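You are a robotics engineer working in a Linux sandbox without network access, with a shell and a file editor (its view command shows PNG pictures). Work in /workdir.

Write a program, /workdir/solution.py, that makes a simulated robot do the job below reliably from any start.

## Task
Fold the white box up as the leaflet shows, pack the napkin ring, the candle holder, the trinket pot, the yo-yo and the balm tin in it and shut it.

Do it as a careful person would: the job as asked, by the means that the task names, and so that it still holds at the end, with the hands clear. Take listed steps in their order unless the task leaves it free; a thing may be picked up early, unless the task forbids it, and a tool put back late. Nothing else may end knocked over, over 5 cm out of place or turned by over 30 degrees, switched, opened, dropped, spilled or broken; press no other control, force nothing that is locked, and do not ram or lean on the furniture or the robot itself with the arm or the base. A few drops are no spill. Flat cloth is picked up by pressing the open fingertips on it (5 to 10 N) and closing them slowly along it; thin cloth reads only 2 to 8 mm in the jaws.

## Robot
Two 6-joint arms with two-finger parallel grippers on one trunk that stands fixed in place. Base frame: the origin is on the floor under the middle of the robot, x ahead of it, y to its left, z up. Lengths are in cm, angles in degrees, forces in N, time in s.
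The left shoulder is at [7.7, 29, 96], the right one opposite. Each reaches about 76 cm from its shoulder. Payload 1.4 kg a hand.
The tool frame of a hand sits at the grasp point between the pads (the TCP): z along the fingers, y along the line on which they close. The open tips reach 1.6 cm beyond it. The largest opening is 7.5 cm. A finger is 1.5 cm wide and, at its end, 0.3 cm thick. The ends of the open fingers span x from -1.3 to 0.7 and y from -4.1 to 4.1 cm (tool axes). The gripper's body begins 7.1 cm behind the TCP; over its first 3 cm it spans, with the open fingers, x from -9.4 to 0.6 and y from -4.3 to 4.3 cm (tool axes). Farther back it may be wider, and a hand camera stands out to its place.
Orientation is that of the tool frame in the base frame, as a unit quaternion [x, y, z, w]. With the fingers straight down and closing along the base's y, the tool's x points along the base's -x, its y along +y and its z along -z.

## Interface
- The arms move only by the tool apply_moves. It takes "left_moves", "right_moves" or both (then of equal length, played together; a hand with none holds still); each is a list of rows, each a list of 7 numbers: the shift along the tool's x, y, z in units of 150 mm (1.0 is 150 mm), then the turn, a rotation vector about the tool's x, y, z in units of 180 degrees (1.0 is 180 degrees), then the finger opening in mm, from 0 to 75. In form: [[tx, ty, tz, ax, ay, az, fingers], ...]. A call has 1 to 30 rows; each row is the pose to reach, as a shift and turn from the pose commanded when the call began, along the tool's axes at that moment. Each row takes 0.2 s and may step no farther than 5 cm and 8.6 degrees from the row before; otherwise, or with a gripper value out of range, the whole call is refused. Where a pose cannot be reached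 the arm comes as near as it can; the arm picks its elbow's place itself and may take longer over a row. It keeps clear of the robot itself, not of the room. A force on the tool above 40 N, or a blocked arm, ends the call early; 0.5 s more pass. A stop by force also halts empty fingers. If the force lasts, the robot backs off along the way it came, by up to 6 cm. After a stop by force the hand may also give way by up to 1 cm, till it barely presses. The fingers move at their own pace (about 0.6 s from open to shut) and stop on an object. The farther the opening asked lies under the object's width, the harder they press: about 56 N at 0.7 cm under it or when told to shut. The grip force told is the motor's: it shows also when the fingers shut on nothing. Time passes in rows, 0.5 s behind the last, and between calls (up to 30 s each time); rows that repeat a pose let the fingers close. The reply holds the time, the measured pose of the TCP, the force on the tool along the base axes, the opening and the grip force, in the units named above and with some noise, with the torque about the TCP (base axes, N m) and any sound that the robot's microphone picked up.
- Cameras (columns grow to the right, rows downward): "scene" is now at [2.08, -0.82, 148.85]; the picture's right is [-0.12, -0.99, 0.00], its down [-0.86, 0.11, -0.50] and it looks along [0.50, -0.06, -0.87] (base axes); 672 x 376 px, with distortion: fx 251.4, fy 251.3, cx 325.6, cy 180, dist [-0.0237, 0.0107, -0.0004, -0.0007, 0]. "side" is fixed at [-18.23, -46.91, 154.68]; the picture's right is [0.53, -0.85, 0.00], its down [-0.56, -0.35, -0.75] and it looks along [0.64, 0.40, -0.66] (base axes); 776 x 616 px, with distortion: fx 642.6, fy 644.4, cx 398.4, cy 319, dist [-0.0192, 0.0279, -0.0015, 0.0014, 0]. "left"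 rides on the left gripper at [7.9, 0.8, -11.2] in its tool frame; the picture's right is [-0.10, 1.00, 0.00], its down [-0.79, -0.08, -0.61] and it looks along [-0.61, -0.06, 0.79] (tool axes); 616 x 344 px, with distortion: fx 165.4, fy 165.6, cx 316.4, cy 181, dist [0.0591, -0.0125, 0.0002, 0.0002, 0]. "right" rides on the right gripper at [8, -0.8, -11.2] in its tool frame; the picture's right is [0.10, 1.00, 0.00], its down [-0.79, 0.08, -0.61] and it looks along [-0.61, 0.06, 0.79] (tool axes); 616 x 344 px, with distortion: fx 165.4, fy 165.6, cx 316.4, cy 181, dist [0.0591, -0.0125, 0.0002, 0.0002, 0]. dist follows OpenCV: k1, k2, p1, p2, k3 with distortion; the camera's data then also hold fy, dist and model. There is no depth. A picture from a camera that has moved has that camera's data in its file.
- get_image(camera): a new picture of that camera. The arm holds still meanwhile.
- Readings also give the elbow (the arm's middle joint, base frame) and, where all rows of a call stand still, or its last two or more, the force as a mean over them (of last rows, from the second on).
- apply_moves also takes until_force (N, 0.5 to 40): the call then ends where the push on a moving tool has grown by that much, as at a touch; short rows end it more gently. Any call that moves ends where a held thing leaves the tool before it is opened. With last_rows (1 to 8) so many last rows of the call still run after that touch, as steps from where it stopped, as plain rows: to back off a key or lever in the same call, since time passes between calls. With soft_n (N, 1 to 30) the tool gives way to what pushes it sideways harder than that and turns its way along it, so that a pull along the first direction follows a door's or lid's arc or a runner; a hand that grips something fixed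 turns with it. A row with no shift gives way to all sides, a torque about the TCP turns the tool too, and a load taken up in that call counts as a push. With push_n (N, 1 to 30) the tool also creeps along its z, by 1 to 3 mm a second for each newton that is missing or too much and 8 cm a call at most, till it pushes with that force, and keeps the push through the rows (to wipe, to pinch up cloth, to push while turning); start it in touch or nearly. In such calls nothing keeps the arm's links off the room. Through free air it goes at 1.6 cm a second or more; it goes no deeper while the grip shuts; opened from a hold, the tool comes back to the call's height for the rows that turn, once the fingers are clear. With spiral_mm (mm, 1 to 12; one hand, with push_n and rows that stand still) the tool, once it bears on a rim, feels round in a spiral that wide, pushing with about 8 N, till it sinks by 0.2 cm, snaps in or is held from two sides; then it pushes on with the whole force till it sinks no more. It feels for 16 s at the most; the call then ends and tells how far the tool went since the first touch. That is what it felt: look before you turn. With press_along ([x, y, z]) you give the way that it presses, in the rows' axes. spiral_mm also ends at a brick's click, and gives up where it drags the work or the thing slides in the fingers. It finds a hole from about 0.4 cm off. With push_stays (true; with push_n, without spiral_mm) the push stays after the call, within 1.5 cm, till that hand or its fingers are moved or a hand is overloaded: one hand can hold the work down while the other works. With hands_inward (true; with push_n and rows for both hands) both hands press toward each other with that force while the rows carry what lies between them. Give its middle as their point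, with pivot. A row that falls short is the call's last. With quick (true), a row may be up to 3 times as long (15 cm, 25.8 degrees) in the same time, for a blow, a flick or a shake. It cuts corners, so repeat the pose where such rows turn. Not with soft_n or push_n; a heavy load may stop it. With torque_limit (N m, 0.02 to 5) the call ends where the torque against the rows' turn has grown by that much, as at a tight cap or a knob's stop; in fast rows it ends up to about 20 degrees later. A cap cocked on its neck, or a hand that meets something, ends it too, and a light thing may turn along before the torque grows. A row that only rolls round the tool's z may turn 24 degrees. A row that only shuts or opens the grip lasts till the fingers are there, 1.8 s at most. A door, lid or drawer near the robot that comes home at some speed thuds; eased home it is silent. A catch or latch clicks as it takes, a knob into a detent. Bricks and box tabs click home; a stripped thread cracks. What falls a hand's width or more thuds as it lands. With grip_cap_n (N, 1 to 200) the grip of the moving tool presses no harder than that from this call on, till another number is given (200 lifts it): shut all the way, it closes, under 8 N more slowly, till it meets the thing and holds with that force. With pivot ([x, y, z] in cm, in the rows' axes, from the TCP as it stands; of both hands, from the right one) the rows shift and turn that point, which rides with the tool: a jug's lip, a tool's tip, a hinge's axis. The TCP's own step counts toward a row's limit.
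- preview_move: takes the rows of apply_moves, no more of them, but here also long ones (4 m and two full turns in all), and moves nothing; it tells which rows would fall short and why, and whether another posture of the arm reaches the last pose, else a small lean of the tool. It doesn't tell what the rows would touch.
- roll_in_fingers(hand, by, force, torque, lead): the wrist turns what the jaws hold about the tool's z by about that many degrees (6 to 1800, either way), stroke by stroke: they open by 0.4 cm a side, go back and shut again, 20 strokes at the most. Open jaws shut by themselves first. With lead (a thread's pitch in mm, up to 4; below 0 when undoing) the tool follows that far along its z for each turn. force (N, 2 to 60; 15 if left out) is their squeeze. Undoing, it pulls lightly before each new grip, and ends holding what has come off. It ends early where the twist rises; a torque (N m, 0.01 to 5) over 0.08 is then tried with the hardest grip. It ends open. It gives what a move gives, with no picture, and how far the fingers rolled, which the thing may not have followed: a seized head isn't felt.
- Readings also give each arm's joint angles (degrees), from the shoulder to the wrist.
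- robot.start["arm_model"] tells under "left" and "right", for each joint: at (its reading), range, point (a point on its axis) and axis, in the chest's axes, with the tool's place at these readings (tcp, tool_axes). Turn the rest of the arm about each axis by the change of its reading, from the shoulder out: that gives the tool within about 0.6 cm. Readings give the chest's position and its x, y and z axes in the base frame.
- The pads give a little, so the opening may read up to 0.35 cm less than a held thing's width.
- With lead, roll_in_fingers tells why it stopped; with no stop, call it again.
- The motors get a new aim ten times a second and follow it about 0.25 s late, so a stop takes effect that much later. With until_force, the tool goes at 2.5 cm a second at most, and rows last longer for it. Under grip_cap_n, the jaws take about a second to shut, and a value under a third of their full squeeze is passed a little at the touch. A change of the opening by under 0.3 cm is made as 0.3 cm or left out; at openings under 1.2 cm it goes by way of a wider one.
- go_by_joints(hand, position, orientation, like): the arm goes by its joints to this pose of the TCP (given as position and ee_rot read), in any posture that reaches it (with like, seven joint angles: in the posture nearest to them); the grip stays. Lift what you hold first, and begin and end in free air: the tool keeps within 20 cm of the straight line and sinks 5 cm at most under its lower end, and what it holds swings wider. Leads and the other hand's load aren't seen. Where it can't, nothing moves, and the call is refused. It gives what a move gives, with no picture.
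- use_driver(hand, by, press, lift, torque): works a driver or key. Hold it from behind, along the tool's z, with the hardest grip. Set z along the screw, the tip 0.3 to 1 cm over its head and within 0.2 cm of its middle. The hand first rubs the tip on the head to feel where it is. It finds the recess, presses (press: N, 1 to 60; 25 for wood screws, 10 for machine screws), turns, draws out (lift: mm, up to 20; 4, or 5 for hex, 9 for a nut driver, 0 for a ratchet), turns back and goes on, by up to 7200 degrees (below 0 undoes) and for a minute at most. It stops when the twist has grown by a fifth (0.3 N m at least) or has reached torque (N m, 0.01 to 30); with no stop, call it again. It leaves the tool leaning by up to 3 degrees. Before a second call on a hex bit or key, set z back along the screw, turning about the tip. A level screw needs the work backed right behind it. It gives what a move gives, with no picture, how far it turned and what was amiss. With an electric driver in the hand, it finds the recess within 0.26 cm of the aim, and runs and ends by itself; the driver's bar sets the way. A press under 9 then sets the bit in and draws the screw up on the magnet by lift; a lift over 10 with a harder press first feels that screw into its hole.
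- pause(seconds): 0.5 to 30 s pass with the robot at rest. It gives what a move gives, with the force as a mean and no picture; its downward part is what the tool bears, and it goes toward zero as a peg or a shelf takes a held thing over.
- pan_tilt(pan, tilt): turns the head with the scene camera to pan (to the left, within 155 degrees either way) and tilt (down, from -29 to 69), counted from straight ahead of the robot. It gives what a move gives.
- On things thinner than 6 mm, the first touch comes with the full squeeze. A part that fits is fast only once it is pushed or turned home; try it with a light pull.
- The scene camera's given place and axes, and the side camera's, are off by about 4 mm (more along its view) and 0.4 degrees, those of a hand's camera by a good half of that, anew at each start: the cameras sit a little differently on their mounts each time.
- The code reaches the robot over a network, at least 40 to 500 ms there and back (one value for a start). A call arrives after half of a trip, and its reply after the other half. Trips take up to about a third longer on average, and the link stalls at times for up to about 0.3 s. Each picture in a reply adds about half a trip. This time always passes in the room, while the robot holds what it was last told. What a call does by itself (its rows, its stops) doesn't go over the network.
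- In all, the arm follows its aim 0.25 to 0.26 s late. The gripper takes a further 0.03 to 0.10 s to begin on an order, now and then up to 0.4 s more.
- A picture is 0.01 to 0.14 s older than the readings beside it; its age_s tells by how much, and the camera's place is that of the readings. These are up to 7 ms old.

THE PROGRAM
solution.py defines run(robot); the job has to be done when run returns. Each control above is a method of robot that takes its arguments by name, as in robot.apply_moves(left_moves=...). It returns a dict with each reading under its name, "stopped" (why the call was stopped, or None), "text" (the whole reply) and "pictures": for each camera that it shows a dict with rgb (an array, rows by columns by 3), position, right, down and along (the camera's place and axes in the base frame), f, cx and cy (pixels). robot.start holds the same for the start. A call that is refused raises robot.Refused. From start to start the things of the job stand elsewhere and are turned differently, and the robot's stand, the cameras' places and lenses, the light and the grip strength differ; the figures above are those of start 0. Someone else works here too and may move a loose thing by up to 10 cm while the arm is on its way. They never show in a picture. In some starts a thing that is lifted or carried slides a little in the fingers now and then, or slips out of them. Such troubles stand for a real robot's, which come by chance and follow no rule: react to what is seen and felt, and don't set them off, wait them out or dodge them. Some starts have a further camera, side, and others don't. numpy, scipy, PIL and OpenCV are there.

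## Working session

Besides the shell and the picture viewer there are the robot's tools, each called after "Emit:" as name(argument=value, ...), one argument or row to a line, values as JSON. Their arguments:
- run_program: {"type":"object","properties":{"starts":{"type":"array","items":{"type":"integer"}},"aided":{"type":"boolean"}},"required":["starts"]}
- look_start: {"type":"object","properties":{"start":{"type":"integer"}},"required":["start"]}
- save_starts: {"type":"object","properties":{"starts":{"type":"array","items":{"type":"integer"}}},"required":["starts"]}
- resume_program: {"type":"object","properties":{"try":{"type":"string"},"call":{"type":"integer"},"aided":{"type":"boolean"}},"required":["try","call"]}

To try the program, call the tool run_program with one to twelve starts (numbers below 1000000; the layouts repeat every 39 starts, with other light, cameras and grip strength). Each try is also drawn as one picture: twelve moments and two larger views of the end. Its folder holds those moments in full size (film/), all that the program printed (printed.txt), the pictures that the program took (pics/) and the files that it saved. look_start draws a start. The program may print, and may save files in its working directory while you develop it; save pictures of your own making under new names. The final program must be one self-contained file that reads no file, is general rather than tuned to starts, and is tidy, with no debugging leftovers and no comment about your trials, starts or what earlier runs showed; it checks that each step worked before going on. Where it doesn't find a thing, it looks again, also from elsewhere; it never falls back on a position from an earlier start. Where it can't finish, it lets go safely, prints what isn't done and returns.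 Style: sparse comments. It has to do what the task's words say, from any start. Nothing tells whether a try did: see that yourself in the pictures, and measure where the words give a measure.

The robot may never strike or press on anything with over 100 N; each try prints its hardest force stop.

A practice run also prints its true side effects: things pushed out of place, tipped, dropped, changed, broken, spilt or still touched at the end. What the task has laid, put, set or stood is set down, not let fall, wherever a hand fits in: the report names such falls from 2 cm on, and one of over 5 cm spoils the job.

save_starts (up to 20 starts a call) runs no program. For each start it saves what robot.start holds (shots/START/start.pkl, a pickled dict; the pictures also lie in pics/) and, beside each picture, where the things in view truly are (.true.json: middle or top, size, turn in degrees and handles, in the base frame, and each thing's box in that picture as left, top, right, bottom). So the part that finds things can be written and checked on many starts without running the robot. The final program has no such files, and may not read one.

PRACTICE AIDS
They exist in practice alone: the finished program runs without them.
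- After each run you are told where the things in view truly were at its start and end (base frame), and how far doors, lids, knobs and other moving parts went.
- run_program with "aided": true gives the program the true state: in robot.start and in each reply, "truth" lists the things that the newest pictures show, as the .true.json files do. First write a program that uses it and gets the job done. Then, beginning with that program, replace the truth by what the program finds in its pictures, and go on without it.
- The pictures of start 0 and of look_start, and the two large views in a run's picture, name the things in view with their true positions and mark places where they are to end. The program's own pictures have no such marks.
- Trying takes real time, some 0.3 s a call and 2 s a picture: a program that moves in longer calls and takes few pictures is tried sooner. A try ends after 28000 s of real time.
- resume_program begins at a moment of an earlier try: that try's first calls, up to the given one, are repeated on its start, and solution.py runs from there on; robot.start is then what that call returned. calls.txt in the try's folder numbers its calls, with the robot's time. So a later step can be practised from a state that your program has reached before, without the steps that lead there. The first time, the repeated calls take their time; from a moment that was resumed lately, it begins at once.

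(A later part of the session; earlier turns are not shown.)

```bash
cd /workdir && cat src/70_fold.py
```

```text
# ---------------------------------------------------------------- folding

# name: a point on the crease, the panel's length, how far out a finger pushes it, its stiffness, how far behind it one is planted
HINGES = {'side L': ((-7.65, 0), 5.12, 4.1, .5, .4), 'side R': ((7.65, 0), 5.12, 4.1, .5, .15),
          'wing L': ((-7.2, 20.5), 4.3, 3.2, .42, .35), 'wing R': ((7.2, 20.5), 4.3, 3.2, .42, 0),
          'inner': ((0, -13.69), 5.06, 4.1, .5, .15), 'flap': ((0, 27.8), 4.25, 3.2, .42, .1)}
LEAST_PRY = {**dict.fromkeys(HINGES, 14), 'inner': 24}
EAR_AZIMUTHS = {'back ear L': (-71, -82), 'back ear R': (-75, -88), 'front ear L': (90, 90), 'front ear R': (72, 86)}


def crease_moment(stiffness, angle):
    return stiffness * (.43 * angle + 5.7)


def ears_of(name):
    return [child for child in PANELS if PANELS[child][0] == name]


class Folder(Hands):
    """The folds. Card keeps a little over half of the angle it was bent to, so each is bent far over."""

    def outward(self, name):
        return self.box.B @ np.cross(Z, PANELS[name][2])

    def pry(self, name):
        """Pinch a flat panel between its edge and a fingertip planted behind its crease, and roll it up."""
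        arm, box, (at, length, *_, inset) = self.left, self.box, HINGES[name]
        DEV.step('pry ' + name, name, *ears_of(name))  #D

        def pose(angle, width, up=0.):
            out = self.outward(name)
            A = rot(np.cross(out, Z), angle)
            return box.at(*at, CARD + up) - out * inset + A @ out * width / 2, A @ box.B @ lean(-90 if at[0] else 0)

        def plant(width):
            arm.contact = TIP - Y * np.sign(at[0] or at[1]) * width / 2

        wide = length + 1.05
        self.hover(arm, *pose(-3.5, wide), grip=10 * wide, height=7.5)
        for _ in range(7):
            self.check_box('left')
            arm.move(pose(-3.5, wide, 1), grip=10 * wide, step=2, hold=2, cap=12)
            arm.true_up()
            arm.move(pose(-3.5, wide), step=.4)
            plant(wide)
            arm.press(26)
            arm.move(pose(-3.5, length + .15), grip=0, hold=8)
            DEV.say('shut', name, arms=[arm])  #D
            width = arm.width
            plant(width)
            for angle in (15, 30, 44):
                arm.move(pose(angle, width), turn=2.5, hold=1)
                DEV.say(angle, name, arms=[arm])  #D
                held = arm.width > length - 1.2
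                if not held:
                    arm.move(pose(angle, width, 1), force=NOTHING, hold=1)
                    break
            box.a[name] = 18 + .7 * box.a[name] if held else max(box.a[name], angle / 5)
            arm.move(grip=75, force=NOTHING, hold=3)
            arm.trim, arm.contact = np.zeros(6), TIP
            arm.move(pose(angle * .7, 7.5, 2.5), pose(-3.5, 7.5, 7.2), hold=1)
            DEV.say(f'reckoned {box.a[name]:.0f}', name, arms=[arm])  #D
            if box.a[name] > LEAST_PRY[name]:
                return
            # the jaws' width has told how far from the crease the fingertip stood
            inset = np.clip(inset + np.clip(length - .15 - width, -.4, .4) * (not held), -.5, 1.1)
        raise Failed(f'the {name} does not come up')

    def sweep(self, name, peak, hardest):
        """Push a raised panel over to peak with shut fingertips, while the other hand holds the box."""
        arm, box, (at, length, _, stiffness, _) = self.left, self.box, HINGES[name]
        DEV.step('sweep ' + name, name, *ears_of(name))  #D

        def tip(angle):
            c, s = cos_sin(angle)
            if angle <= 90:
                return crease + out * (length * c + .45) + Z * (length * (s - 1) + r)
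            v = r - .3 * min(1, (angle - 90) / 20)
            return crease + out * (v * c + .45 * s) + Z * (v * s - .45 * c)

        def hand(angle):
            if name == 'flap':
                return box.B @ roll(-18, 20)
            return rot(np.cross(Z, out), np.interp(angle, [25, 40, 70], [3, 10, 18])) @ box.B @ lean(-90, 31)

        def reached():
            p = arm.pose()[0] - crease - .02 * arm.force
            x, z = p @ out, p[2]
            by_edge = np.arccos(np.clip((x - .45) / length, -1, 1))
            return np.degrees(max(by_edge, (np.arctan2(z, x) + 1) % (2 * np.pi) - 1 + np.arcsin(.45 / max(1, np.hypot(x, z)))))

        def push(angle):
            c, s = cos_sin(angle)
            lever = np.interp(angle, [75, 95], [length * (s + .15 * c), r])
            size = extra + max(np.interp(angle - start, [0, 25], [4, 8]), 2.5 + crease_moment(stiffness, angle) / lever)
            return size * (-out if angle < 90 else Z * c - out * s)

        def aim():
            return (self.outward(name), box.at(at[0], at[1] + 2 * ('wing' in name), CARD / 2), box.a[name],
                    max(HINGES[name][2], length * (1 - cos_sin(box.a[name])[1]) + .4))

        out, crease, start, r = aim()
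        self.hover(arm, tip(start) + out * 1.4, hand(start), grip=0)
        self.check_box('left', loose={name: (0, 110), **{ear: (-60, 10) for ear in ears_of(name) if box.a[ear] < -8}})
        out, crease, start, r = aim()
        if start < 8:
            return
        arm.move((tip(start) + out * 1.4 + Z * .8, hand(start)), step=2, hold=2, cap=200)
        arm.true_up()
        arm.to(tip(start) + out * 1.4, step=.6, hold=1)
        up, extra, angle, now = np.clip(arm.aim[0][2] - arm.pose()[0][2], -.5, .5) * .7, 0, start, start
        arm.to(tip(start) + Z * up, step=.5, force=-out * 2)
        for _ in range(30):
            angle = min(max(angle + 13, now + 5), max(angle + 4, now + 25), peak)
            arm.move((tip(angle) + Z * up, hand(angle)), step=.35, turn=3, force=push(angle), hold=1)
            now = reached()
            DEV.say(f'{angle:.0f} est {now:.0f} f {np.linalg.norm(arm.force):.1f}', name, arms=[arm])  #D
            if now > peak - (3 if angle < 170 else 10) or np.linalg.norm(arm.force) > hardest:
                break
            if angle < 105:
                up = np.clip(up - .5 * (arm.pose()[0] - tip(angle))[2], -.8, .8)
            if angle - now > 12 or angle == peak:
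                extra += 1.5 if angle < 140 else 4
            if now - angle > 8:
                extra = max(-3, extra - 1.5)
        rest = min(95, peak * .55)
        arm.move(*((tip(a), hand(a)) for a in np.arange(angle - 8, rest, -8)), (tip(rest) + out * .6 + Z * 4, hand(rest)), force=NOTHING)
        box.a.update({name: .57 * (now - 10), **{ear: -40 for ear in ears_of(name)}})
        self.hover(arm, crease + out * 3 + box.B @ Y * 8 * (name != 'flap'), hand(25), grip=75, height=11)
        self.look('left', loose={name: (0, 110), **{ear: (-60, 10) for ear in ears_of(name)}})

    def fold_ear(self, arm, name, gap):
        """One finger swings an ear in past the side wall, then the jaws squeeze the two together."""
        box, sx, sy = self.box, 1 if name.endswith('R') else -1, 1 if name.startswith('back') else -1
        DEV.step('ear ' + name, name, PANELS[name][0])  #D

        def hand(angle):
            return box.B @ lean(np.interp(angle, [60, 150], EAR_AZIMUTHS[name]), 44)

        def pose(angle, aside=0., up=0.):
            c, s = cos_sin(angle)
            x, y = 7.65 - 4.4 * s + c * np.interp(angle, [90, 120], [1, .2]) + aside, 7.57 + 4.4 * c + .7 * s
            width, R = np.clip(9.6 - x, 0, 7.5), hand(angle)
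            z = np.interp(angle, [30, 115, 140], [1.35, 3.3, 3.5]) + up
            return box.at(sx * x, sy * y, z) + R[:, 1] * np.sign(R[0, 1]) * sx * width / 2, R, width * 10

        def pinch(width, outer=8.1, z=3.3):
            return box.at(sx * (outer - width / 2), sy * 3.77, z), hand(160), width * 10

        self.hover(arm, box.at(sx * 9, sy * 11, 1), hand(0), grip=0)
        self.check_box(arm.hand, loose={name: (-60, 110)})
        angle = box.a[name] - 22
        arm.move(pose(angle, 1.3, 5.5), pose(angle, 1.3), pose(angle), step=2, hold=1, cap=200)
        for end in (40, 100, 140):
            if end > angle:
                c, s = cos_sin(end)
                arm.move(*map(pose, np.linspace(angle, end, int((end - angle) / 8) + 2)[1:]),
                         force=-box.B @ [sx * c, sy * s, 0] * (1 + end / 70), hold=1)
                angle = end
                DEV.say(end, name, PANELS[name][0], arms=[arm])  #D
        arm.move(*map(pinch, (4, 3.3, 2.7, 2.1, gap)), force=NOTHING, hold=3)
        DEV.say('pinch', name, PANELS[name][0], arms=[arm])  #D
        arm.move(*(pinch(*v) for v in ((2.5, 7.8), (3.5, 7.6), (4.5, 7.5), (5.5, 7.5, 3.8), (6, 7.5, 4.5), (6, 7.5, 5.5), (6, 7.5, 7.5))))
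        box.a[name] = 88
        self.hover(arm, box.at(sx * 4, sy * 8, 1), hand(0), grip=75, height=11)
        self.look(arm.hand, loose={name: (-60, 110)})

    def ease_out(self, name):
        """A side wall that leans in would stand in the way of the front wall's top."""
        arm, box, sx, R = self.right, self.box, 1 if name.endswith('R') else -1, lean(80, 43)
        DEV.step('ease ' + name, name)  #D
        for far in (7.2, 7.45, 7.7):
            if box.a[name] > 89.7:
                self.hover(arm, *box.pose(sx * 5.3, -3.2, 4.3, R), grip=0, height=10.5)
                arm.move(box.pose(sx * 5.3, -3.2, 4.3, R), step=1.5, hold=2)
                arm.true_up()
                arm.to(box.at(.33 + sx * far, -3.2, 4.1), step=.5, hold=2)
                DEV.say('out', name, arms=[arm])  #D
                arm.to(box.at(sx * 5.3, -3.2, 4.3), step=.7)
                self.look_at_sides()

    def look_at_sides(self):
        self.hover(self.right, *self.box.pose(0, -9, 0, lean(85, 40)), height=11)
        self.look('right', loose={'side L': (70, 96), 'side R': (70, 96)})

    def roll_front(self):
        """Scoop up the front wall and roll its inner half down over the ears; the jaws end up pinching both."""
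        arm, box, x = self.right, self.box, -2.3
        DEV.step('front', 'front', 'rim', 'inner', 'front ear L', 'front ear R')  #D

        def pose(front, over, r, swing, width):
            R = box.B @ roll(swing, 40)
            p = box.on('inner', x, -13.69 - r, -.2, front=front, rim=over / 2, inner=over / 2)
            return p - R[:, 1] * (width / 2 + .25 * np.clip((110 - over) / 40, 0, 1)), R, width * 10

        def behind(y, z, swing=60, width=7.5):
            R = box.B @ roll(swing, 40)
            return box.at(x, y, z) + R[:, 1] * width / 2, R, width * 10

        flat = box.a['front'] < 20
        self.hover(arm, *(box.pose(x, -20.5, 0, roll(30, 40)) if flat else behind(-17, 1.8)[:2]), grip=0 if flat else 75)
        self.check_box('right', loose={'front': (-4, 100), 'inner': (0, 125)})
        if flat:
            if box.a['inner'] < LEAST_PRY['inner'] - 2:
                raise Failed('the inner wall lies too flat')
            arm.move(box.pose(x, -20.5, 1.9, roll(30, 40)), step=2, hold=2, cap=200)
            arm.true_up()
            arm.move(box.pose(x, -20.5, 1.3, roll(30, 40)), box.pose(x, -18, 1.3, roll(30, 40)), step=.7)
            stages = [(0, 28, 3.9, 30, 0, 0), (14, 48, 3.5, 30, 0, 0), (45, 52, 3.3, 32, 2, 0), (80, 50, 3.2, 38, 5.3, 0),
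                      (90, 85, 3.4, 35, 6.2, 0), (90, 110, 3.6, 25, 5.2, 0), (90, 135, 3.6, 12, 3.7, 0)]
        else:
            # once it has been rolled it stands half up, and is caught from behind
            arm.move(behind(-17, 1.8), step=2, hold=2, cap=200)
            arm.true_up()
            arm.move(behind(-11, 2), step=.8)
            arm.move(behind(-8.1, 3.4, 60, 6.3), step=.5, hold=2, cap=12, force=box.B @ Y * 6)
            arm.move(*(behind(*v) for v in np.linspace((-8.1, 3.4, 60, 6.3), (-8.1, 3, 42, 5), 7)[1:]), hold=2, force=box.B @ Y * 7)
            stages = [(90, 85, 3.4, 42, 5, 7), (90, 110, 3.6, 27, 4.7, 5), (90, 135, 3.6, 12, 3.7, 0)]
        for a, b in zip(stages, stages[1:]):
            arm.move(*(pose(*v) for v in np.linspace(a[:5], b[:5], 6)[1:]), hold=2, cap=12, force=box.B @ Y * b[5])
            DEV.say(b, 'front', 'rim', 'inner', arms=[arm])  #D
        arm.move((*box.pose(x, -6.6, 2.8, roll(5, 40)), 37), (*box.pose(x, -7.1, 2.7, roll(2, 40)), 0),
                 box.pose(x, -7.6, 2.6, roll(0, 40)), step=.2, hold=6)
        DEV.say('shut', 'front', 'rim', 'inner', arms=[arm])  #D
        if not .5 < arm.width < 3.3:
            raise Failed('the front wall does not roll over')

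    def seat_tabs(self):
        """Press on the front wall's top while the jaws ease and squeeze it, till the tabs click home."""
        left, right, box, x, R = self.left, self.right, self.box, -2.3, rot(Y, 4) @ lean(-90, 4)
        DEV.step('seat', 'front', 'rim', 'inner', 'front ear L', 'front ear R')  #D
        self.heard = ''
        right.to(box.at(x, -7.4, 2.5), grip=14, hold=5, cap=200)
        left.move(force=NOTHING, hold=1)
        left.move(*((box.at(*p), left.aim[1]) for p in ((1.2, 5.3, 5), (4, 7.5, 8.5), (7, 5, 9.5))),
                  box.pose(7, 4, 9.5, R), box.pose(5.6, -7.35, 7.2, R), hold=2)
        left.true_up()
        left.to(box.at(5.6, -7.35, 5.6), step=.3)
        left.press(26, hold=4)
        DEV.say('press', 'front', 'rim', 'inner')  #D
        for _ in range(5):
            clicked = self.heard.count('click') >= 2
            left.press(3, hold=2)
            right.to(box.at(x, -7.6, 2.2), grip=8.5, hold=6)
            DEV.say('close', 'front', 'rim', 'inner')  #D
            left.press(30, hold=4)
            DEV.say('press', 'front', 'rim', 'inner')  #D
            right.move(grip=12.5, hold=6)
            DEV.say('ease', 'front', 'rim', 'inner')  #D
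            if clicked:
                break
        left.move(force=NOTHING, hold=1)
        left.move(box.pose(5.6, -7.35, 7.5, R), box.pose(7, 4, 11, R))
        if 'click' not in self.heard:
            raise Failed('the tabs did not click')
        self.locked, self.loose = True, {}
        box.a.update({name: 90 for name in ('front', 'rim', 'inner', 'side L', 'side R', 'front ear L', 'front ear R')})
        right.move(grip=35, hold=4)
        DEV.say('open', 'front', 'rim', 'inner')  #D
        self.rise(right, 10)
```

```bash
cd /workdir && cat src/77_close.py src/40_arm.py
```

```text
# ---------------------------------------------------------------- shutting

LID_OUTLOOK = 0, -14, 14, roll(55)


class Closer(Packer):
    def behind_lid(self, back, lid, r=4.8):
        return self.box.on('lid', 0, 13.02 + r, -.2, back=back, lid=lid)

    def look_at_lid(self, states):
        """From above a lid ajar looks shut, so the right hand looks along it too. The first state is the likeliest."""
        def fitting(angles):
            box, seen = copy.deepcopy(self.box), [copy.copy(view) for view in views]
            box.a['back'], box.a['lid'], box.a['flap'] = angles
            fit(seen, box, np.r_[1, 1, 2, [3 if name in ('back', 'lid', 'flap') else 1 for name in NAMES[1:]]], [8, 5, 3, 2, 2])
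            return outline_support(seen, box) * (1.1 if angles is states[0] else 1), box

        views = [self.view('scene'), self.view('right')]
        for _ in range(2):
            support, box = max(map(fitting, states), key=lambda result: result[0])
            log('   lid', support, *[f"{box.a[n]:.0f} ({DEV.now(n)})" for n in ('back', 'lid', 'flap')])  #D
            if support < 60:
                self.look('scene', loose={'back': (-4, 100)})
                raise Moved('the box has moved')
            self.box.c, self.box.yaw = box.c, box.yaw
        self.box.a.update({name: box.a[name] for name in ('back', 'lid', 'flap')})

    def find_lid(self):
        self.park(self.left)
        self.hover(self.right, *self.box.pose(*LID_OUTLOOK), grip=0, height=14)
        ajar = (0, 0), (16, 2), (40, 8), (57, 5), (55, 25), (52, 52), (70, 52), (90, 58), (90, 70)
        self.look_at_lid([(88, 92, 87), (88, 86, 92), (88, 79, 96)] + [(*lid, flap) for lid in ajar for flap in (30, 49, 66)])

    def lift_lid(self):
        """Lift back wall and lid by the flap, so that a finger fits under them."""
        arm, box = self.left, self.box
        DEV.step('lift', 'flap', 'lid', 'back')  #D

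        def pinch(share, out=2.4):
            back, lid, flap = 42 * share, 28 * share, box.a['flap'] - 8 * share
            return box.on('flap', 0, 27.8 + out, back=back, lid=lid, flap=flap), box.B @ roll(back + lid + flap - 90, 25)

        self.hover(arm, *pinch(0, 8), grip=25)
        self.look('left', loose={'flap': (box.a['flap'] - 14, box.a['flap'] + 14)})
        arm.move(pinch(0, 8), pinch(0, 5.5), hold=2, cap=10)
        arm.true_up()
        arm.move(pinch(0), step=.8)
        arm.move(grip=0, hold=6)
        DEV.say('pinched', 'flap', arms=[arm])  #D
        if not .1 < arm.width < 1:
            raise Failed('the flap is not in the fingers')
        arm.move(*map(pinch, np.linspace(.1, 1, 10)), step=1.2, turn=4, hold=2)
        DEV.say('lifted', 'back', 'lid', 'flap', arms=[arm])  #D
        arm.move(*map(pinch, np.linspace(.9, .5, 5)), step=1.5, turn=5)
        arm.move(grip=30, hold=3)
        arm.move(pinch(.47, 7))
        box.a.update(back=16, lid=2, flap=box.a['flap'] - 1)

    def raise_lid(self):
        """Stand the back wall up once, so that it stays half way, and remain behind the lid."""
        arm, box = self.left, self.box
        DEV.step('raise', 'flap', 'lid', 'back', 'wing L', 'wing R')  #D
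        arm.trim = np.zeros(6)
        arm.move(box.pose(0, 35, 12, roll(-30)), box.pose(0, 33, 3, roll(-55)), grip=0, cap=200)
        arm.move(box.pose(0, 25, 2, roll(-57)), box.pose(0, 23, 6, roll(-64)), box.pose(0, 21, 9, roll(-68)), step=1.2)
        arm.move(box.pose(0, 15, 12, roll(-68)), box.pose(0, 11, 10.5, roll(-65)), step=1.2, hold=1, force=box.B @ [0, -3, 0])
        arm.move((self.behind_lid(66, 29, 4.5), box.B @ roll(-62)), (self.behind_lid(80, 32, 4.5), box.B @ roll(-60)),
                 step=.6, hold=2, force=box.B @ [0, -5, -1])
        DEV.say('up', 'back', 'lid')  #D
        arm.move((self.behind_lid(50, 18, 4.5), box.B @ roll(-65)), step=1, hold=1, force=NOTHING)
        box.a.update(back=57, lid=3)

    def straddle(self, slope):
        """One fingertip on the back wall and one on the lid, which rises by slope."""
        top, low = self.behind_lid(90, 90 - slope), self.box.at(0, 8.1, 4.2)
        _, y, z = (top - low) @ self.box.B
        return (top + low) / 2, self.box.B @ roll(np.degrees(np.arctan2(-z, -y))), 10 * math.hypot(y, z)

    def bring_lid_over(self):
        """The right fingers keep the box from sliding while the left ones tip the lid over it."""
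        left, right, box = self.left, self.right, self.box
        DEV.step('over', 'flap', 'lid', 'back', 'front', 'wing L', 'wing R')  #D

        def pose(back, lid, swing, width):
            R = box.B @ roll(-swing)
            return self.behind_lid(back, lid) + R[:, 1] * width / 2, R, width * 10

        self.rise(right)
        right.move(box.pose(0, -13, 10, roll(40)), box.pose(0, -10.5, 4.2, roll(55)), step=2, hold=2)
        right.true_up()
        right.to(box.at(0, -8.3, 4.2), step=.6, hold=1)
        left.move(*(pose(50, 14, 65, width) for width in (1.5, 3, 4.5, 6)), step=.5, hold=1)
        for stage, down in (((85, 25, 60, 6.6), 1), ((90, 42, 56, 6.6), 2), ((90, 55, 47, 6), 3)):
            self.play({left: left.plan(pose(*stage), step=.6, turn=3, hold=2, force=box.B @ [0, -3, -down]),
                       right: right.plan(hold=2, force=box.B @ [0, 3, 0])})
            DEV.say(stage, 'back', 'lid')  #D
        left.move(self.straddle(31), step=.5, turn=3, hold=2, force=box.B @ [0, -4, -3])
        self.play({left: left.plan(hold=2, force=box.B @ [0, -1, -3]),
                   right: right.plan(box.pose(0, -13, 6, roll(55)), box.pose(*LID_OUTLOOK), hold=2, force=NOTHING)})
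        self.look_at_lid([(*lid, box.a['flap']) for lid in ((90, 58), (90, 40), (86, 68), (88, 80))])

    def tuck(self):
        """The right jaws bend the flap under and take the lid down, the left ones push back and finish."""
        left, right, box = self.left, self.right, self.box
        DEV.step('tuck', 'flap', 'lid', 'back', 'front', 'wing L', 'wing R')  #D
        slope, rest, R = 180 - box.a['back'] - box.a['lid'], box.a['flap'], box.B @ roll(55)

        def at_flap(slope, flap, off=.15):
            return box.on('flap', 0, 30.3, -off, back=90, lid=90 - slope, flap=flap) + R[:, 1] * 1.5, R

        def push(slope, flap, left_slope, down=0):
            size = min(.5 * (flap - rest), crease_moment(.5, flap)) / 2.5
            c, s = cos_sin(slope)
            self.play({left: left.plan(self.straddle(left_slope), step=.3, turn=2, hold=3, force=box.B @ [0, -size * c, -3]),
                       right: right.plan(at_flap(slope, flap), step=.3, hold=3, force=box.B @ [0, c, -.7 * s] * size - Z * down)})
            DEV.say(f'e{slope:.0f} f{flap:.0f}', 'back', 'lid', 'flap')  #D

        if not 20 < slope < 42:
            raise Failed('the lid does not come over')
        right.move(at_flap(slope, rest, 1.2), grip=30, hold=2)
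        right.true_up()
        right.contact = TIP - Y * 1.5
        for flap in (rest, 75, 95, 112):
            push(slope, max(flap, rest), 31)
        for stage in ((22, 110, 25, 1), (17, 107, 20, 2), (14, 104, 16, 3), (12, 102, 13, 3)):
            push(*stage)
        self.play({left: left.plan(hold=4, force=box.B @ [0, -2, -6]),
                   right: right.plan((at_flap(12, 90, 1.5)[0] + Z * .3, R), step=.3, hold=2, force=NOTHING)})
        DEV.say('let go', 'back', 'lid', 'flap')  #D
        right.move(box.pose(0, -11, 11, roll(45)), grip=0)
        left.move(self.straddle(3), step=.3, turn=2, hold=3, force=box.B @ [0, -2, -7])
        DEV.say('down', 'back', 'lid', 'flap')  #D
        box.a.update(lid=88, flap=90)

    def press_shut(self):
        left, right, box = self.left, self.right, self.box
        DEV.step('press', 'flap', 'lid', 'back', 'front', 'rim', 'inner', 'wing L', 'wing R')  #D
        right.contact = TIP
        right.move(box.pose(0, -5.3, 10, roll(30)), grip=0, hold=2)
        right.true_up()
        for z in (8.8, 8, 7.2, 6.5, 5.9, 5.3):
            right.to(box.at(0, -5.3, z), step=.5, hold=2)
            DEV.say(f'z{z}', 'back', 'lid', 'flap', arms=[right])  #D
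            blocked = right.pose()[0][2] - right.aim[0][2] > .55
            if blocked:
                right.to(box.at(0, -5.3, 12), step=1)
                break
        DEV.say('pressed', 'back', 'lid', 'flap')  #D
        if left.force.any():
            left.move(force=NOTHING, hold=1)
            left.move((left.aim[0] + box.B @ [0, 2, 3], left.aim[1]), box.pose(0, 18, 14, roll(-20)))
        if blocked:
            raise Failed('something is under the lid')
        # towing the box by its front wall works the tabs up a little
        right.move(*(box.pose(0, y, z, roll(30)) for y, z in ((-5.3, 6.5), (-7.35, 6.5), (-7.35, 5.3))), step=.5)
        right.press(16)
        DEV.say('rim', 'front', 'rim', 'inner', arms=[right])  #D
        right.to(box.at(0, -7.35, 9), step=.5, force=NOTHING)
        box.a.update(back=89, lid=91, flap=89)


# ---------------------------------------------------------------- the arms

LAG = np.array([.05, .22, .22, .5, .4, .4])         # degrees that friction holds a joint back
STIFFNESS = np.array([350, 350, 350, 35, 20, 20.])  # N m per radian


class Arm:
    """Poses are those of the point midway between the fingertips, with the arm's errors taken out."""

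    def __init__(self, rig, hand):
        self.rig, self.hand = rig, hand
        self.error = np.zeros(15)  # joint offsets, base shift, camera mount
        self.grip = min(75., 10 * self.width)
        self.contact = TIP
        self.restart()
        self.adrift = False

    def restart(self):
        self.q = self.sent = self.read()
        self.aim, self.row = self.pose(), np.r_[self.q, self.grip]
        self.lead, self.trim, self.force = np.zeros(6), np.zeros(6), np.zeros(3)

    @property
    def width(self):
        return self.rig.last[self.hand + '_width']

    def read(self):
        last = self.rig.last
        return ik(self.hand, np.array(last[self.hand + '_position']), Rot.from_quat(last[self.hand + '_ee_rot']).as_matrix())

    def pose(self, q=None):
        p, R = fk(self.hand, (self.read() if q is None else q) + self.error[:6])
        return p + R @ TIP + self.error[6:9], R

    def joints(self, p, R):
        q = ik(self.hand, p - R @ TIP - self.error[6:9], R)
        return None if q is None else q - self.error[:6]

    def nearest_joints(self, p, R, guess):
        """Near the end of a joint's range the hand leans by a few degrees instead."""
        def misfit(q):
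            tip, axes = self.pose(q)
            return np.r_[(tip - p) * 200, turn_of(axes @ R.T)]

        q = self.joints(p, R)
        if slack_in_joints(q) >= 0:
            return q
        best = least_squares(misfit, np.clip(guess, *LIMITS.T), bounds=LIMITS.T, ftol=1e-5)
        if np.linalg.norm(best.fun) > 9:
            raise Blocked(f'the {self.hand} arm cannot reach {np.round(p)}')
        return best.x

    def parts(self, q=None, width=None):
        q = self.read() if q is None else q
        p, R = self.pose(q)
        true = ik(self.hand, p - R @ TIP, R)
        return arm_parts(self.hand, q if true is None else true, self.width if width is None else width)

    def bend(self, p, R):
        """The elbow's angle, as read or as it truly is. A stretched arm strays from its readings."""
        return min(0 if q is None else q[2] for q in (self.joints(p, R), ik(self.hand, p - R @ TIP, R)))

    def wind_up(self, q, force):
        """How far the soft joints must be sent past q for the contact point to push with force."""
        p, R, joints, axes = chain(self.hand, q)
        return np.degrees(np.sum(axes * np.cross(p + R @ self.contact - joints, force), 1) / 100 / STIFFNESS)

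    def dig(self, p, R, way):
        """How much harder the soft arm presses down for each newton of friction that it drags along way."""
        q = self.joints(p, R)
        if q is None:
            return 9.
        tcp, _, joints, axes = chain(self.hand, q)
        levers = np.cross(axes, tcp + R @ TIP - joints)
        give = levers.T / STIFFNESS @ levers
        return give[2] @ way / give[2, 2]

    def plan(self, *way, step=3., turn=7., hold=0, force=None, grip=None):
        """Rows through the poses (place, axes and perhaps a grip), ending with force and hold rows at rest."""
        stops, (p, R), grip = [], self.aim, self.grip if grip is None else grip
        for goal, axes, *new_grip in way:
            grip, swing = new_grip[0] if new_grip else grip, turn_of(R.T @ axes)
            n = math.ceil(max(1, np.linalg.norm(goal - p) / step, np.linalg.norm(swing) / turn))
            for t in np.arange(1, n + 1) / n:
                stops.append((self.nearest_joints(p + (goal - p) * t, R @ turned(swing * t), stops[-1][0] if stops else self.q), grip))
            p, R = goal, axes
        stops += [(stops[-1][0] if stops else self.q, grip)] * hold
        old, new, rows = self.force, self.force if force is None else np.array(force, float), []
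        for k, (q, g) in enumerate(stops):
            self.lead, self.q = np.clip(self.lead + (q - self.q) * 3, -LAG, LAG), q
            push = old + (new - old) * min(1, (k + 1) / max(1, len(stops) - hold / 2))
            rows.append(np.r_[np.clip(q + self.lead + self.trim + self.wind_up(q, push), *(LIMITS + [-.8, .8]).T), g, q])
        self.aim, self.force, self.grip = (p, R), new, grip
        return rows

    def move(self, *way, cap=None, push=None, **how):
        self.adrift |= push is not None
        self.rig.play({self: self.plan(*way, **how)}, cap, push)

    def to(self, p, **how):
        self.move((p, self.aim[1]), **how)

    def true_up(self):
        """Make up for what the arm trails its aim by in free air."""
        self.trim = self.trim + np.clip(self.q - self.read(), -3, 3) * np.repeat([.6, .3], 3)

    def press(self, force, hold=3):
        self.move(force=-Z * force, hold=hold)

    def go(self, p, R, **how):
        """By the joints where the straight way is out of their range."""
        try:
            rows = self.plan((p, R), **how)
        except Blocked:
            goal = self.joints(p, R)
            if slack_in_joints(goal) < 0:
                raise
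            rows = self.plan(*(self.pose(q) for q in np.linspace(self.q, goal, 13)[1:]), **how)
        self.rig.play({self: rows})

    def swing(self, p, R, **how):
        """Through free air."""
        self.trim, self.contact = np.zeros(6), TIP
        self.recover()
        self.go(p, R, **how)

    def recover(self):
        """After a stop the robot's own idea of the commanded pose is only roughly known: set it anew."""
        if self.adrift:
            p, R = fk(self.hand, self.sent)
            try:
                self.rig.call('go_by_joints', hand=self.hand, position=p.tolist(), orientation=Rot.from_matrix(R).as_quat().tolist(),
                              like=self.rig.last[self.hand + '_joint angles'])
            except self.rig.robot.Refused as why:
                log('refused', why)  #D
                return
            self.adrift = False


def row_between(hand, q0, q1):
    (p0, R0), (p1, R1) = fk(hand, q0), fk(hand, q1)
    return np.r_[(p1 - p0) @ R0 / 15, turn_of(R0.T @ R1) / 180]
```

```bash
cd /workdir && cat src/60_hands.py src/50_rig.py
```

```text
# ---------------------------------------------------------------- getting about

NOTHING, FLAT = np.zeros(3), X + Y
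SQUARE = 1.  # the yaw to begin with: folding turns the blank back a little
LID, MIDDLE = ((0, 17), (4, 17), (-4, 17), (0, 11), (5, 11)), ((0, 5.5), (0, 11), (5, 5), (-5, 5), (0, 17))
OUTLOOKS = {'left': [((38, 6, 16), lean(0)), ((38, 14, 12), roll(-45)), ((38, 14, 10), lean(-85, 30)),
                     ((41, 12, 10), lean(0, 25)), ((34, 10, 10), lean(-72, 44)), ((44, 2, 8), lean(-90))],
            'right': [((36, -12, 14), lean(20, 40)), ((38, -16, 11), lean(88, 40)), ((39, -19, 12), roll(45)),
                      ((41, -9, 10), lean(70, 22)), ((29, -12, 12), lean(25, -33))]}


class Hands(Rig):
    """Moves that every step needs."""

    def above(self, arm, p, R, height):
        """A pose over p, drawn back along the fingers or to the shoulder where reach or room run out."""
        def merit(top):
            q = arm.joints(top, R)
            slack = slack_in_joints(q)
            gap = self.room.gap(arm.parts(q)) if self.room and slack > 0 else 2
            return min(1, slack / 10, gap / 2, (arm.bend(top, R) - 25) / 27)

        def best(way, backs):
            return max((p + (Z - way * [back, back, 0]) * (TABLE + height - p[2]) for back in backs), key=merit)

        top = best(R[:, 2], (0, .4, .8, 1.3))
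        return top if merit(top) > 0 else best(unit(p - [6, 30 * SIDE[arm.hand], p[2]]), (.4, -.4, .8, -.8, 1.3)), R

    def rise(self, arm, height=9.):
        if arm.force.any():
            arm.move(force=NOTHING, hold=1)
        if arm.aim[0][2] < TABLE + height - .1:
            arm.go(*self.above(arm, *arm.aim, height), step=2.5)

    def hover(self, arm, p, R, grip=None, height=9.):
        self.rise(arm, min(height, 9))
        arm.swing(*self.above(arm, p, R, height), grip=grip, hold=2)

    def park(self, *arms):
        for arm in arms:
            p = np.array([27, 46 * SIDE[arm.hand], 98.])
            if np.linalg.norm(arm.aim[0] - p) > 3:
                self.rise(arm, 11)
                arm.swing(p, lean(20 * SIDE[arm.hand], 10), step=4)

    def clearance(self, arm, p, R, width, things=(), box=None):
        """The least gap that a hand in this pose leaves, or less than zero if the arm can't take it."""
        q = arm.joints(p, R)
        if slack_in_joints(q) < 3:
            return -9.
        parts = arm.parts(q, width)
        P = np.concatenate(parts[:6])
        gaps = [self.room.gap(parts) - 1, (box or self.box).distance(P, standing=True).min() - .5]
        for name in things:
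            offset = P - self.things[name]
            gaps.append(np.maximum(np.hypot(*offset.T[:2]) - THINGS[name][0], offset[:, 2] - THINGS[name][1]).min())
        return min(gaps)

    def withdraw(self):
        """Let go and draw both hands back, whatever they were at."""
        for arm in self.arms:
            arm.trim, arm.contact = np.zeros(6), TIP
            with contextlib.suppress(Blocked):
                arm.to(arm.aim[0] + Z * .5 * (arm.force[2] < -8), force=NOTHING, hold=1)
                if arm.width > .15:
                    arm.move(grip=min(75, 10 * arm.width + 28), hold=5, cap=200)
        for arm in (self.right, self.left, self.right):
            with contextlib.suppress(Blocked):
                if arm.aim[0][2] < TABLE + 11:
                    arm.to(arm.aim[0] - arm.aim[1][:, 2] * 2 + Z, step=1)
                self.park(arm)
        self.park(*self.arms)

    def learn_arm(self, arm, count):
        """Look at the flat blank from several sides, to learn how far the arm is from where it reads."""
        DEV.step('learn ' + arm.hand)  #D
        good = 0
        for (x, y, z), R in OUTLOOKS[arm.hand]:
            p = np.array([x, np.clip(self.box.c[1] + y, -12, 36 if arm is self.left else 10), TABLE + z])
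            if good < count and self.clearance(arm, p, R, 7.5) > 0:
                arm.swing(p, R, grip=75, hold=2)
                view, box = self.view(arm.hand), copy.copy(self.box)
                self.check_box('scene')
                self.box.c, self.box.yaw = box.c, box.yaw
                good += self.sight(view)
        self.park(arm)
        if good < 2:
            raise Failed(f'the {arm.hand} camera does not find the box')

    def check_box(self, *cameras, loose=None):
        self.loose = loose or self.loose
        if self.look(*cameras, loose=loose) > 2:
            raise Moved('the box has moved')

    def handhold(self, way, spots):
        """The room that the left fingertips have to lead the blank through these poses, where they press on it, and how."""
        arm, holds, best = self.left, [], (-99,)
        for (k, at), azimuth, trail in itertools.product(enumerate(spots), (0, -45, 45, -90, 90), (0, 12, -12, 24)):
            path = [box.at(*at, CARD) for box in way]
            ahead = [unit(b - a + X * .01) for a, b in ((path[0], path[1]), (path[-2], path[-1]))]
            R = rot(np.cross(Z, unit(sum(ahead))), trail) @ lean(azimuth)
            digs = arm.dig(path[0], R, ahead[0]), arm.dig(path[-1], R, ahead[1])
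            holds.append((max(.3, max(digs), -.6 * min(digs)) + abs(trail) / 60 + abs(azimuth) / 900 + k / 20, at, R))
        for _, at, R in sorted(holds, key=lambda hold: hold[0]):
            gap = min(self.room.inland[self.room.cell(box.at(*at))] - 1 for box in way)
            for box, z in ((way[0], 8), *((box, CARD) for box in way[::-1])):
                if gap > best[0]:
                    gap = min(gap, self.clearance(arm, box.at(*at, z), R, 0, box=box))
            best = max(best, (gap, at, R), key=lambda hold: hold[0])
            if gap > .5:
                break
        return best

    def route(self, x, y):
        """How to slide the box to x, y: the poses till it lies square, those after that, and the corner to turn it about."""
        box, best = self.box, (-99,)
        turn = SQUARE - box.yaw if abs(SQUARE - box.yaw) > 2.5 and box.a['front'] < 20 else 0
        for aside, sx in itertools.product(sorted(range(-14, 15, 2), key=lambda a: abs(a + turn / 4)), (1, -1)):
            pivot, end = np.array([sx * 6.5, -12.2, 0]), box.put(x + aside, y, SQUARE) if turn else box
            arc = [box.put(*(end.at(*pivot) - rot(Z, yaw) @ pivot)[:2], yaw) for yaw in box.yaw + np.linspace(0, turn, 4)]
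            first = [box.put(*(box.c + (arc[0].c - box.c) * t)[:2], box.yaw) for t in (0, .33, .67)] + arc
            last = [end.put(*(end.c + ([x, y, TABLE] - end.c) * t)[:2], end.yaw) for t in (0, .5, 1)]
            gap = min(self.handhold(last, MIDDLE)[0], *(self.room.to_leaflet(b.corners()) - .5 for b in first + last))
            if turn:
                gap = min(gap, self.room.inland[self.room.cell(end.at(*pivot))] - 2,
                          *(self.clearance(self.right, end.at(*pivot), lean(70, 35), 0, box=b) for b in arc[::3]))
                for poses, spots in ((arc, LID), (first[:4], MIDDLE)):
                    gap = min(gap, self.handhold(poses, spots)[0]) if gap > best[0] else gap
            best = max(best, (gap, first, last, pivot if turn else None), key=lambda route: route[0])
            if gap > .5 or not turn:
                break
        if best[0] < -.4:
            raise Failed('there is no way to slide the box')
        return best[1:]

    def drag(self, x, y):
        """Turn the box square by a fingertip on the lid, about one on the front wall; then slide it to x, y."""
        DEV.step(f'drag {x:.1f} {y:.1f}')  #D
        first, last, pivot = self.route(x, y)
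        self.park(self.right)
        if pivot is not None:
            self.slide(*self.handhold(first[:4], MIDDLE)[1:], first[3].c, 1.5)
            self.steady(self.right, *pivot[:2], 70 - self.box.yaw, 35, force=9)
            self.slide(*self.handhold(first[3:], LID)[1:], None, .6)
            self.park(self.right)
        self.slide(*self.handhold(last, MIDDLE)[1:], last[-1].c, .6)

    def lift_off(self, arm):
        if arm.force.any():
            arm.move((arm.pose()[0] + Z * 3, arm.aim[1]), force=NOTHING, step=1)
        self.rise(arm, 8)

    def slide(self, at, R, goal, near):
        """In short strokes, as the fingertip slips at times. With no goal the box turns square about the right hand."""
        arm, box = self.left, self.box
        for _ in range(30):
            tip, pivot = arm.pose()[0] if arm.force.any() else box.at(*at), self.right.pose()[0] * FLAT
            way = goal - box.c if goal is not None else pivot + rot(Z, np.clip(SQUARE - box.yaw, -12, 12)) @ (tip - pivot) - tip
            if np.linalg.norm(way) < near:
                return self.lift_off(arm)
            if arm.force.any() and np.linalg.norm(box.local(tip)[:2] - at) < 3:
                self.stroke(tip, way * min(1, 7 / np.linalg.norm(way)))
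                made = (arm.pose()[0] - tip) * FLAT
                if goal is None:
                    turn = .85 * np.degrees(np.cross(tip - pivot, made)[2] / np.sum(((tip - pivot) * FLAT) ** 2))
                    box.c, box.yaw = pivot + rot(Z, turn) @ (box.c - pivot), box.yaw + turn
                else:
                    box.c = box.c + made * .9
                self.look('scene', 'left')
                DEV.say('after', arms=[arm])  #D
            else:
                self.lift_off(arm)
                self.hover(arm, box.at(*at), R, grip=0, height=8)
                self.check_box('left')
                self.land(arm, box.at(*at, CARD + .7 * abs(R[2, 0])), R, force=10)
        raise Failed('the box does not follow the finger')

    def stroke(self, tip, way, push=10):
        """The arm is soft, so it is told the friction that it has to overcome."""
        arm = self.left
        goal = (tip + way + unit(way) * .3) * FLAT + Z * arm.aim[0][2]
        arm.to(goal, step=.7, force=unit(way) * min(7.5, 4 + 1.5 * np.linalg.norm(way)) - Z * push, push=push, hold=2)
        for _ in range(3):
            DEV.say(f'stroke {way[:2]}', arms=[arm])  #D
            miss = (goal - arm.pose()[0]) * FLAT
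            if miss @ unit(way) < .3 or np.linalg.norm(way) > 5:
                break
            arm.to(arm.aim[0] + miss * min(1, 1.2 / np.linalg.norm(miss)), step=.5, push=push, hold=2)
        arm.to(arm.pose()[0] * FLAT + Z * goal[2], force=-Z * push, push=push, hold=1)

    def tow(self, x, y):
        """Take the box by its locked front wall and slide it to x, y."""
        arm, box, R = self.right, self.box, roll(0, 25)
        DEV.step(f'tow {x:.1f} {y:.1f}', 'front', 'rim', 'inner', 'front ear L', 'front ear R')  #D
        self.park(self.left)
        self.hover(arm, *box.pose(-2.3, -7.55, 3.6, R), grip=35, height=10)
        self.check_box('right')
        arm.move(box.pose(-2.3, -7.55, 6.5, R), step=2, hold=2, cap=200)
        arm.true_up()
        arm.move(box.pose(-2.3, -7.55, 3.6, R), step=1, hold=1)
        arm.move(grip=7, hold=6)
        DEV.say('pinched', 'front', 'rim', 'inner', arms=[arm])  #D
        for _ in range(3):
            self.look('scene')
            if np.linalg.norm([x, y, TABLE] - box.c) < .5 and abs(box.yaw) < 1.2:
                break
            turn, (p, axes) = rot(Z, -box.yaw), arm.aim
            arm.move((turn @ (p - box.c) + [x, y, TABLE], turn @ axes), step=1, turn=2, hold=2)
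            box.c, box.yaw = np.array([x, y, TABLE]), 0.
            DEV.say('towed', 'front', 'rim', 'inner', arms=[arm])  #D
        arm.move(grip=35, hold=4)
        self.rise(arm)

    def land(self, arm, p, R, force):
        arm.move((p + Z * .9, R), step=2, hold=1, cap=200)
        arm.to(p, step=.4)
        arm.press(force)

    def steady(self, arm, x, y, azimuth, tilt, force=25, z=CARD):
        """Hold the box down with shut fingertips."""
        pose = x, y, z + .7 * cos_sin(tilt)[1], lean(azimuth, tilt)
        if arm.force.any() and np.linalg.norm(arm.aim[0] - self.box.at(*pose[:3])) < 1.5:
            return
        DEV.step(f'steady {arm.hand} {x} {y}')  #D
        self.hover(arm, *self.box.pose(*pose), grip=0)
        self.check_box(arm.hand)
        self.land(arm, *self.box.pose(*pose), force=force)
        DEV.say('holds', arms=[arm])  #D


class Rig:
    """The robot with both arms and its cameras, and what it knows of the box."""

    def __init__(self, robot):
        self.robot, self.last, self.heard, self.crowded = robot, robot.start, '', 0
        self.left, self.right = self.arms = Arm(self, 'left'), Arm(self, 'right')
        self.box = Box()
        self.head_error, self.sightings, self.box_places, self.views = np.zeros(6), [], [], []

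    def call(self, name, **arguments):
        self.last = getattr(self.robot, name)(**arguments)
        self.heard += str(self.last.get('heard') or '')

    def play(self, plans, cap=None, push=None):
        """Run both arms' rows together, in calls and steps that the robot accepts."""
        while any(plans.values()):
            count = max(map(len, plans.values()))
            plans = {arm: rows + (rows or [arm.row])[-1:] * (count - len(rows)) for arm, rows in plans.items()}
            chunk, done = {arm: [] for arm in plans}, []
            while len(done) < 30 and (not done or done[-1] < count):
                k = done[-1] if done else 0
                ends = {arm: (chunk[arm][-1][:6] if done else arm.sent, rows[k]) for arm, rows in plans.items()}
                strides = [abs(row_between(arm.hand, q, row[:6])) for arm, (q, row) in ends.items()]
                n = math.ceil(max(1, *(max(np.linalg.norm(s[:3]) * 15 / 4.6, np.linalg.norm(s[3:]) * 180 / 8.1) for s in strides)))
                for arm, (q, row) in ends.items():
                    chunk[arm].append(np.r_[q + (row[:6] - q) / n, row[6:]])
                done.append(k + (n == 1))
            moves = {arm.hand + '_moves': [[*row_between(arm.hand, arm.sent, row[:6]).tolist(), float(row[6])] for row in rows]
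                     for arm, rows in chunk.items()}
            DEV.chunk = {arm.hand: rows for arm, rows in chunk.items()}  #D
            self.call('apply_moves', **moves, **{key: n for key, n in (('grip_cap_n', cap), ('push_n', push)) if n})
            for arm, rows in chunk.items():
                arm.sent, arm.row = rows[-1][:6], rows[-1]
            why, cap = self.last['stopped'] or next((key for key in self.last if 'out of reach' in key), ''), None
            if why:
                log('  !!', why, *[v for k, v in self.last.items() if 'out of reach' in k])  #D
                self.crowded = min(2, self.crowded + ('the other arm' in self.last['text']))
                for arm in self.arms:
                    arm.sent, arm.adrift = arm.read(), True
                if 'left the tool' not in why:
                    for arm in self.arms:
                        arm.restart()
                    raise Blocked(why)
                # card that springs out of the jaws ends a call as well; go on from that row
                k = done[min(len(done), max(2, int(why.split('row ')[1].split()[0]))) - 2]
                plans = {arm: plans.get(arm, [])[k:] or [arm.row] for arm in self.arms}
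            else:
                plans = {arm: rows[done[-1]:] for arm, rows in plans.items()}

    def camera_pose(self, camera, q, p, R, error):
        """Where a camera truly is that the robot believes to be at p, R."""
        if camera == 'scene':
            return p + error[:3], turned(error[3:]) @ R
        (p0, R0), (p1, R1) = fk(camera, q), fk(camera, q + error[:6])
        return p1 + error[6:9] + R1 @ ((p - p0) @ R0 + error[9:12]), R1 @ turned(error[12:]) @ R0.T @ R

    def view(self, camera):
        picture = self.robot.get_image(camera=camera)['pictures'][camera]
        arm = getattr(self, camera, None)
        u, _, v = np.linalg.svd(np.array([picture[k] for k in ('right', 'down', 'along')]).T)
        told = camera, arm and arm.read(), np.array(picture['position']), u @ v
        p, R = self.camera_pose(*told, arm.error if arm else self.head_error)
        parts = [PLATFORM] + [part for a in self.arms for k, part in enumerate(a.parts()) if a is not arm or k < 4]
        view = View(picture, p, R, (.07, .12) if arm else (.03, .02), parts)
        view.told = told
        DEV.keep(picture, view, parts)  #D
        return view

    def sight(self, view):
        """Note where this camera is as seen from the flat blank."""
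        view, share, count, H = straighten(view, self.box)
        log('  sight', view.told[0], round(share, 2), count, np.sqrt(np.diag(np.linalg.inv(H))[17:]))  #D
        if share < .85 or count < 70:
            return False
        spread = np.linalg.inv(H)[17:, 17:] + np.diag(np.repeat([.06, .12] if view.told[0] != 'scene' else [.01, .01], 3) ** 2)
        self.sightings.append((view.told, self.box.local(view.p), self.box.B.T @ view.R,
                               np.linalg.cholesky(np.linalg.inv(spread)).T, len(self.box_places) - 1))
        self.calibrate()
        return True

    def note_place(self, view):
        self.box_places.append(np.r_[self.box.c[:2], self.box.yaw])
        if not self.sight(view):
            self.box_places.pop()
            raise Failed('I cannot see the box well')

    def calibrate(self):
        """Find the errors of arms and cameras that explain all sightings of the blank."""
        def unusual(hand, error):
            # with the hand ahead of the shoulder, the fingers lie near their readings however far the wrist is off
            shift = error[6:9] + fk(hand, AHEAD + error[:6])[0] - fk(hand, AHEAD)[0]
            return np.r_[error[:6], shift, error[9:]] / np.repeat([.7, 3, .3, .2, .25], 3)

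        def misfit(x):
            errors = {'left': x[:15], 'right': x[15:30], 'scene': x[30:36]}
            rows = [unusual(hand, errors[hand]) for hand in SIDE] + [errors['scene'] / np.repeat([.5, .4], 3)]
            for told, p, R, weight, k in self.sightings:
                *centre, yaw = x[36 + 3 * k:39 + 3 * k]
                B, (p1, R1) = rot(Z, yaw), self.camera_pose(*told, errors[told[0]])
                rows.append(weight @ np.r_[B @ p + [*centre, TABLE] - p1, turn_of(B @ R @ R1.T)])
            return np.concatenate(rows + [(x[36:] - start[36:]) / 20])

        start = np.concatenate([self.left.error, self.right.error, self.head_error, *self.box_places])
        x = least_squares(misfit, start, x_scale='jac', ftol=1e-3).x
        x = least_squares(misfit, x, x_scale='jac', ftol=1e-3, loss='soft_l1', f_scale=2).x
        log('     misfit before', misfit(start)[36:][6 * len(self.sightings) - 6:][:6], 'rms', np.sqrt(np.mean(misfit(x)[36:] ** 2)).round(2))  #D
        self.left.error, self.right.error, self.head_error = x[:15], x[15:30], x[30:36]
        self.box_places = list(x[36:].reshape(-1, 3))
        self.box.c[:2], self.box.yaw = x[-3:-1], x[-1]
        for arm in self.arms:
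            arm.aim = arm.pose(arm.q)

    def find_box(self, view, area, yaws):
        """Look for the box all over an area; true if one of the best places fits."""
        tries = []
        for yaw in yaws:
            box = copy.deepcopy(self.box)
            tries.append((search(view, box, area, [yaw]), box))
        fits = []
        for _, box in sorted(tries, key=lambda t: -t[0])[:6]:
            share, count, _ = fit([copy.copy(view)], box, np.r_[2, 2, 5, self.crease_play()], [6, 5, 3, 2, 2])
            fits.append((share * min(1, count / 60), box))
        share, box = max(fits, key=lambda t: t[0])
        log('  find', round(share, 2), box.c, round(box.yaw, 1))  #D
        if share > .65:
            self.box.c, self.box.yaw = box.c, (box.yaw + 180) % 360 - 180
        return share > .65

    def crease_play(self):
        """A pried crease's angle is only reckoned; the others are flat or have been measured."""
        return [6. if 3 < angle < 35 else 2. if abs(angle) > 3 else .2 for angle in map(self.box.a.get, NAMES[1:])]

    def look(self, *cameras, loose=None):
        """Bring the box's place up to date, and measure the loose creases, each within its range."""
        loose = loose or {}
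        views = [self.view(camera) for camera in cameras]
        for attempt in range(3):
            box, seen = copy.deepcopy(self.box), [copy.copy(view) for view in views]
            share, count, H = fit(seen, box, np.r_[1, 1, 2, self.crease_play()], [8, 5, 3, 2], ~moved_by(loose))
            if share > .6 and count > 30 and (np.diag(np.linalg.inv(H))[:3] < [.04, .04, .3]).all():
                break
            log('  poor look', cameras, round(share, 2), count, np.diag(np.linalg.inv(H))[:3])  #D
            if 'scene' not in cameras:
                cameras, views = ('scene', *cameras), [self.view('scene')] + views
            elif not self.find_box(views[cameras.index('scene')], places(*self.box.c[:2], 13, 13, 1), self.box.yaw + np.arange(-42, 43, 6)):
                raise Failed('I cannot see the box')
        else:
            raise Failed('I cannot see the box')
        for k, (name, span) in enumerate(loose.items()):
            box.a[name], support = scan(seen, box, name, *span, moved_by([name]) & ~moved_by(list(loose)[k + 1:]))
            log(f'     scan {name} {box.a[name]:.0f} support {support:.0f}')  #D
        if loose:
            fit(seen, box, np.r_[.2, .2, .5, [2. if abs(box.a[name]) > 3 or name in loose else .2 for name in NAMES[1:]]], [2, 2])
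        moved = np.linalg.norm(box.c - self.box.c) + abs(box.yaw - self.box.yaw) / 4
        self.box.c, self.box.yaw, self.views = box.c, box.yaw, seen
        self.box.a.update({name: box.a[name] for name in loose})
        DEV.looked(cameras, share, count, moved, loose)  #D
        return moved
```

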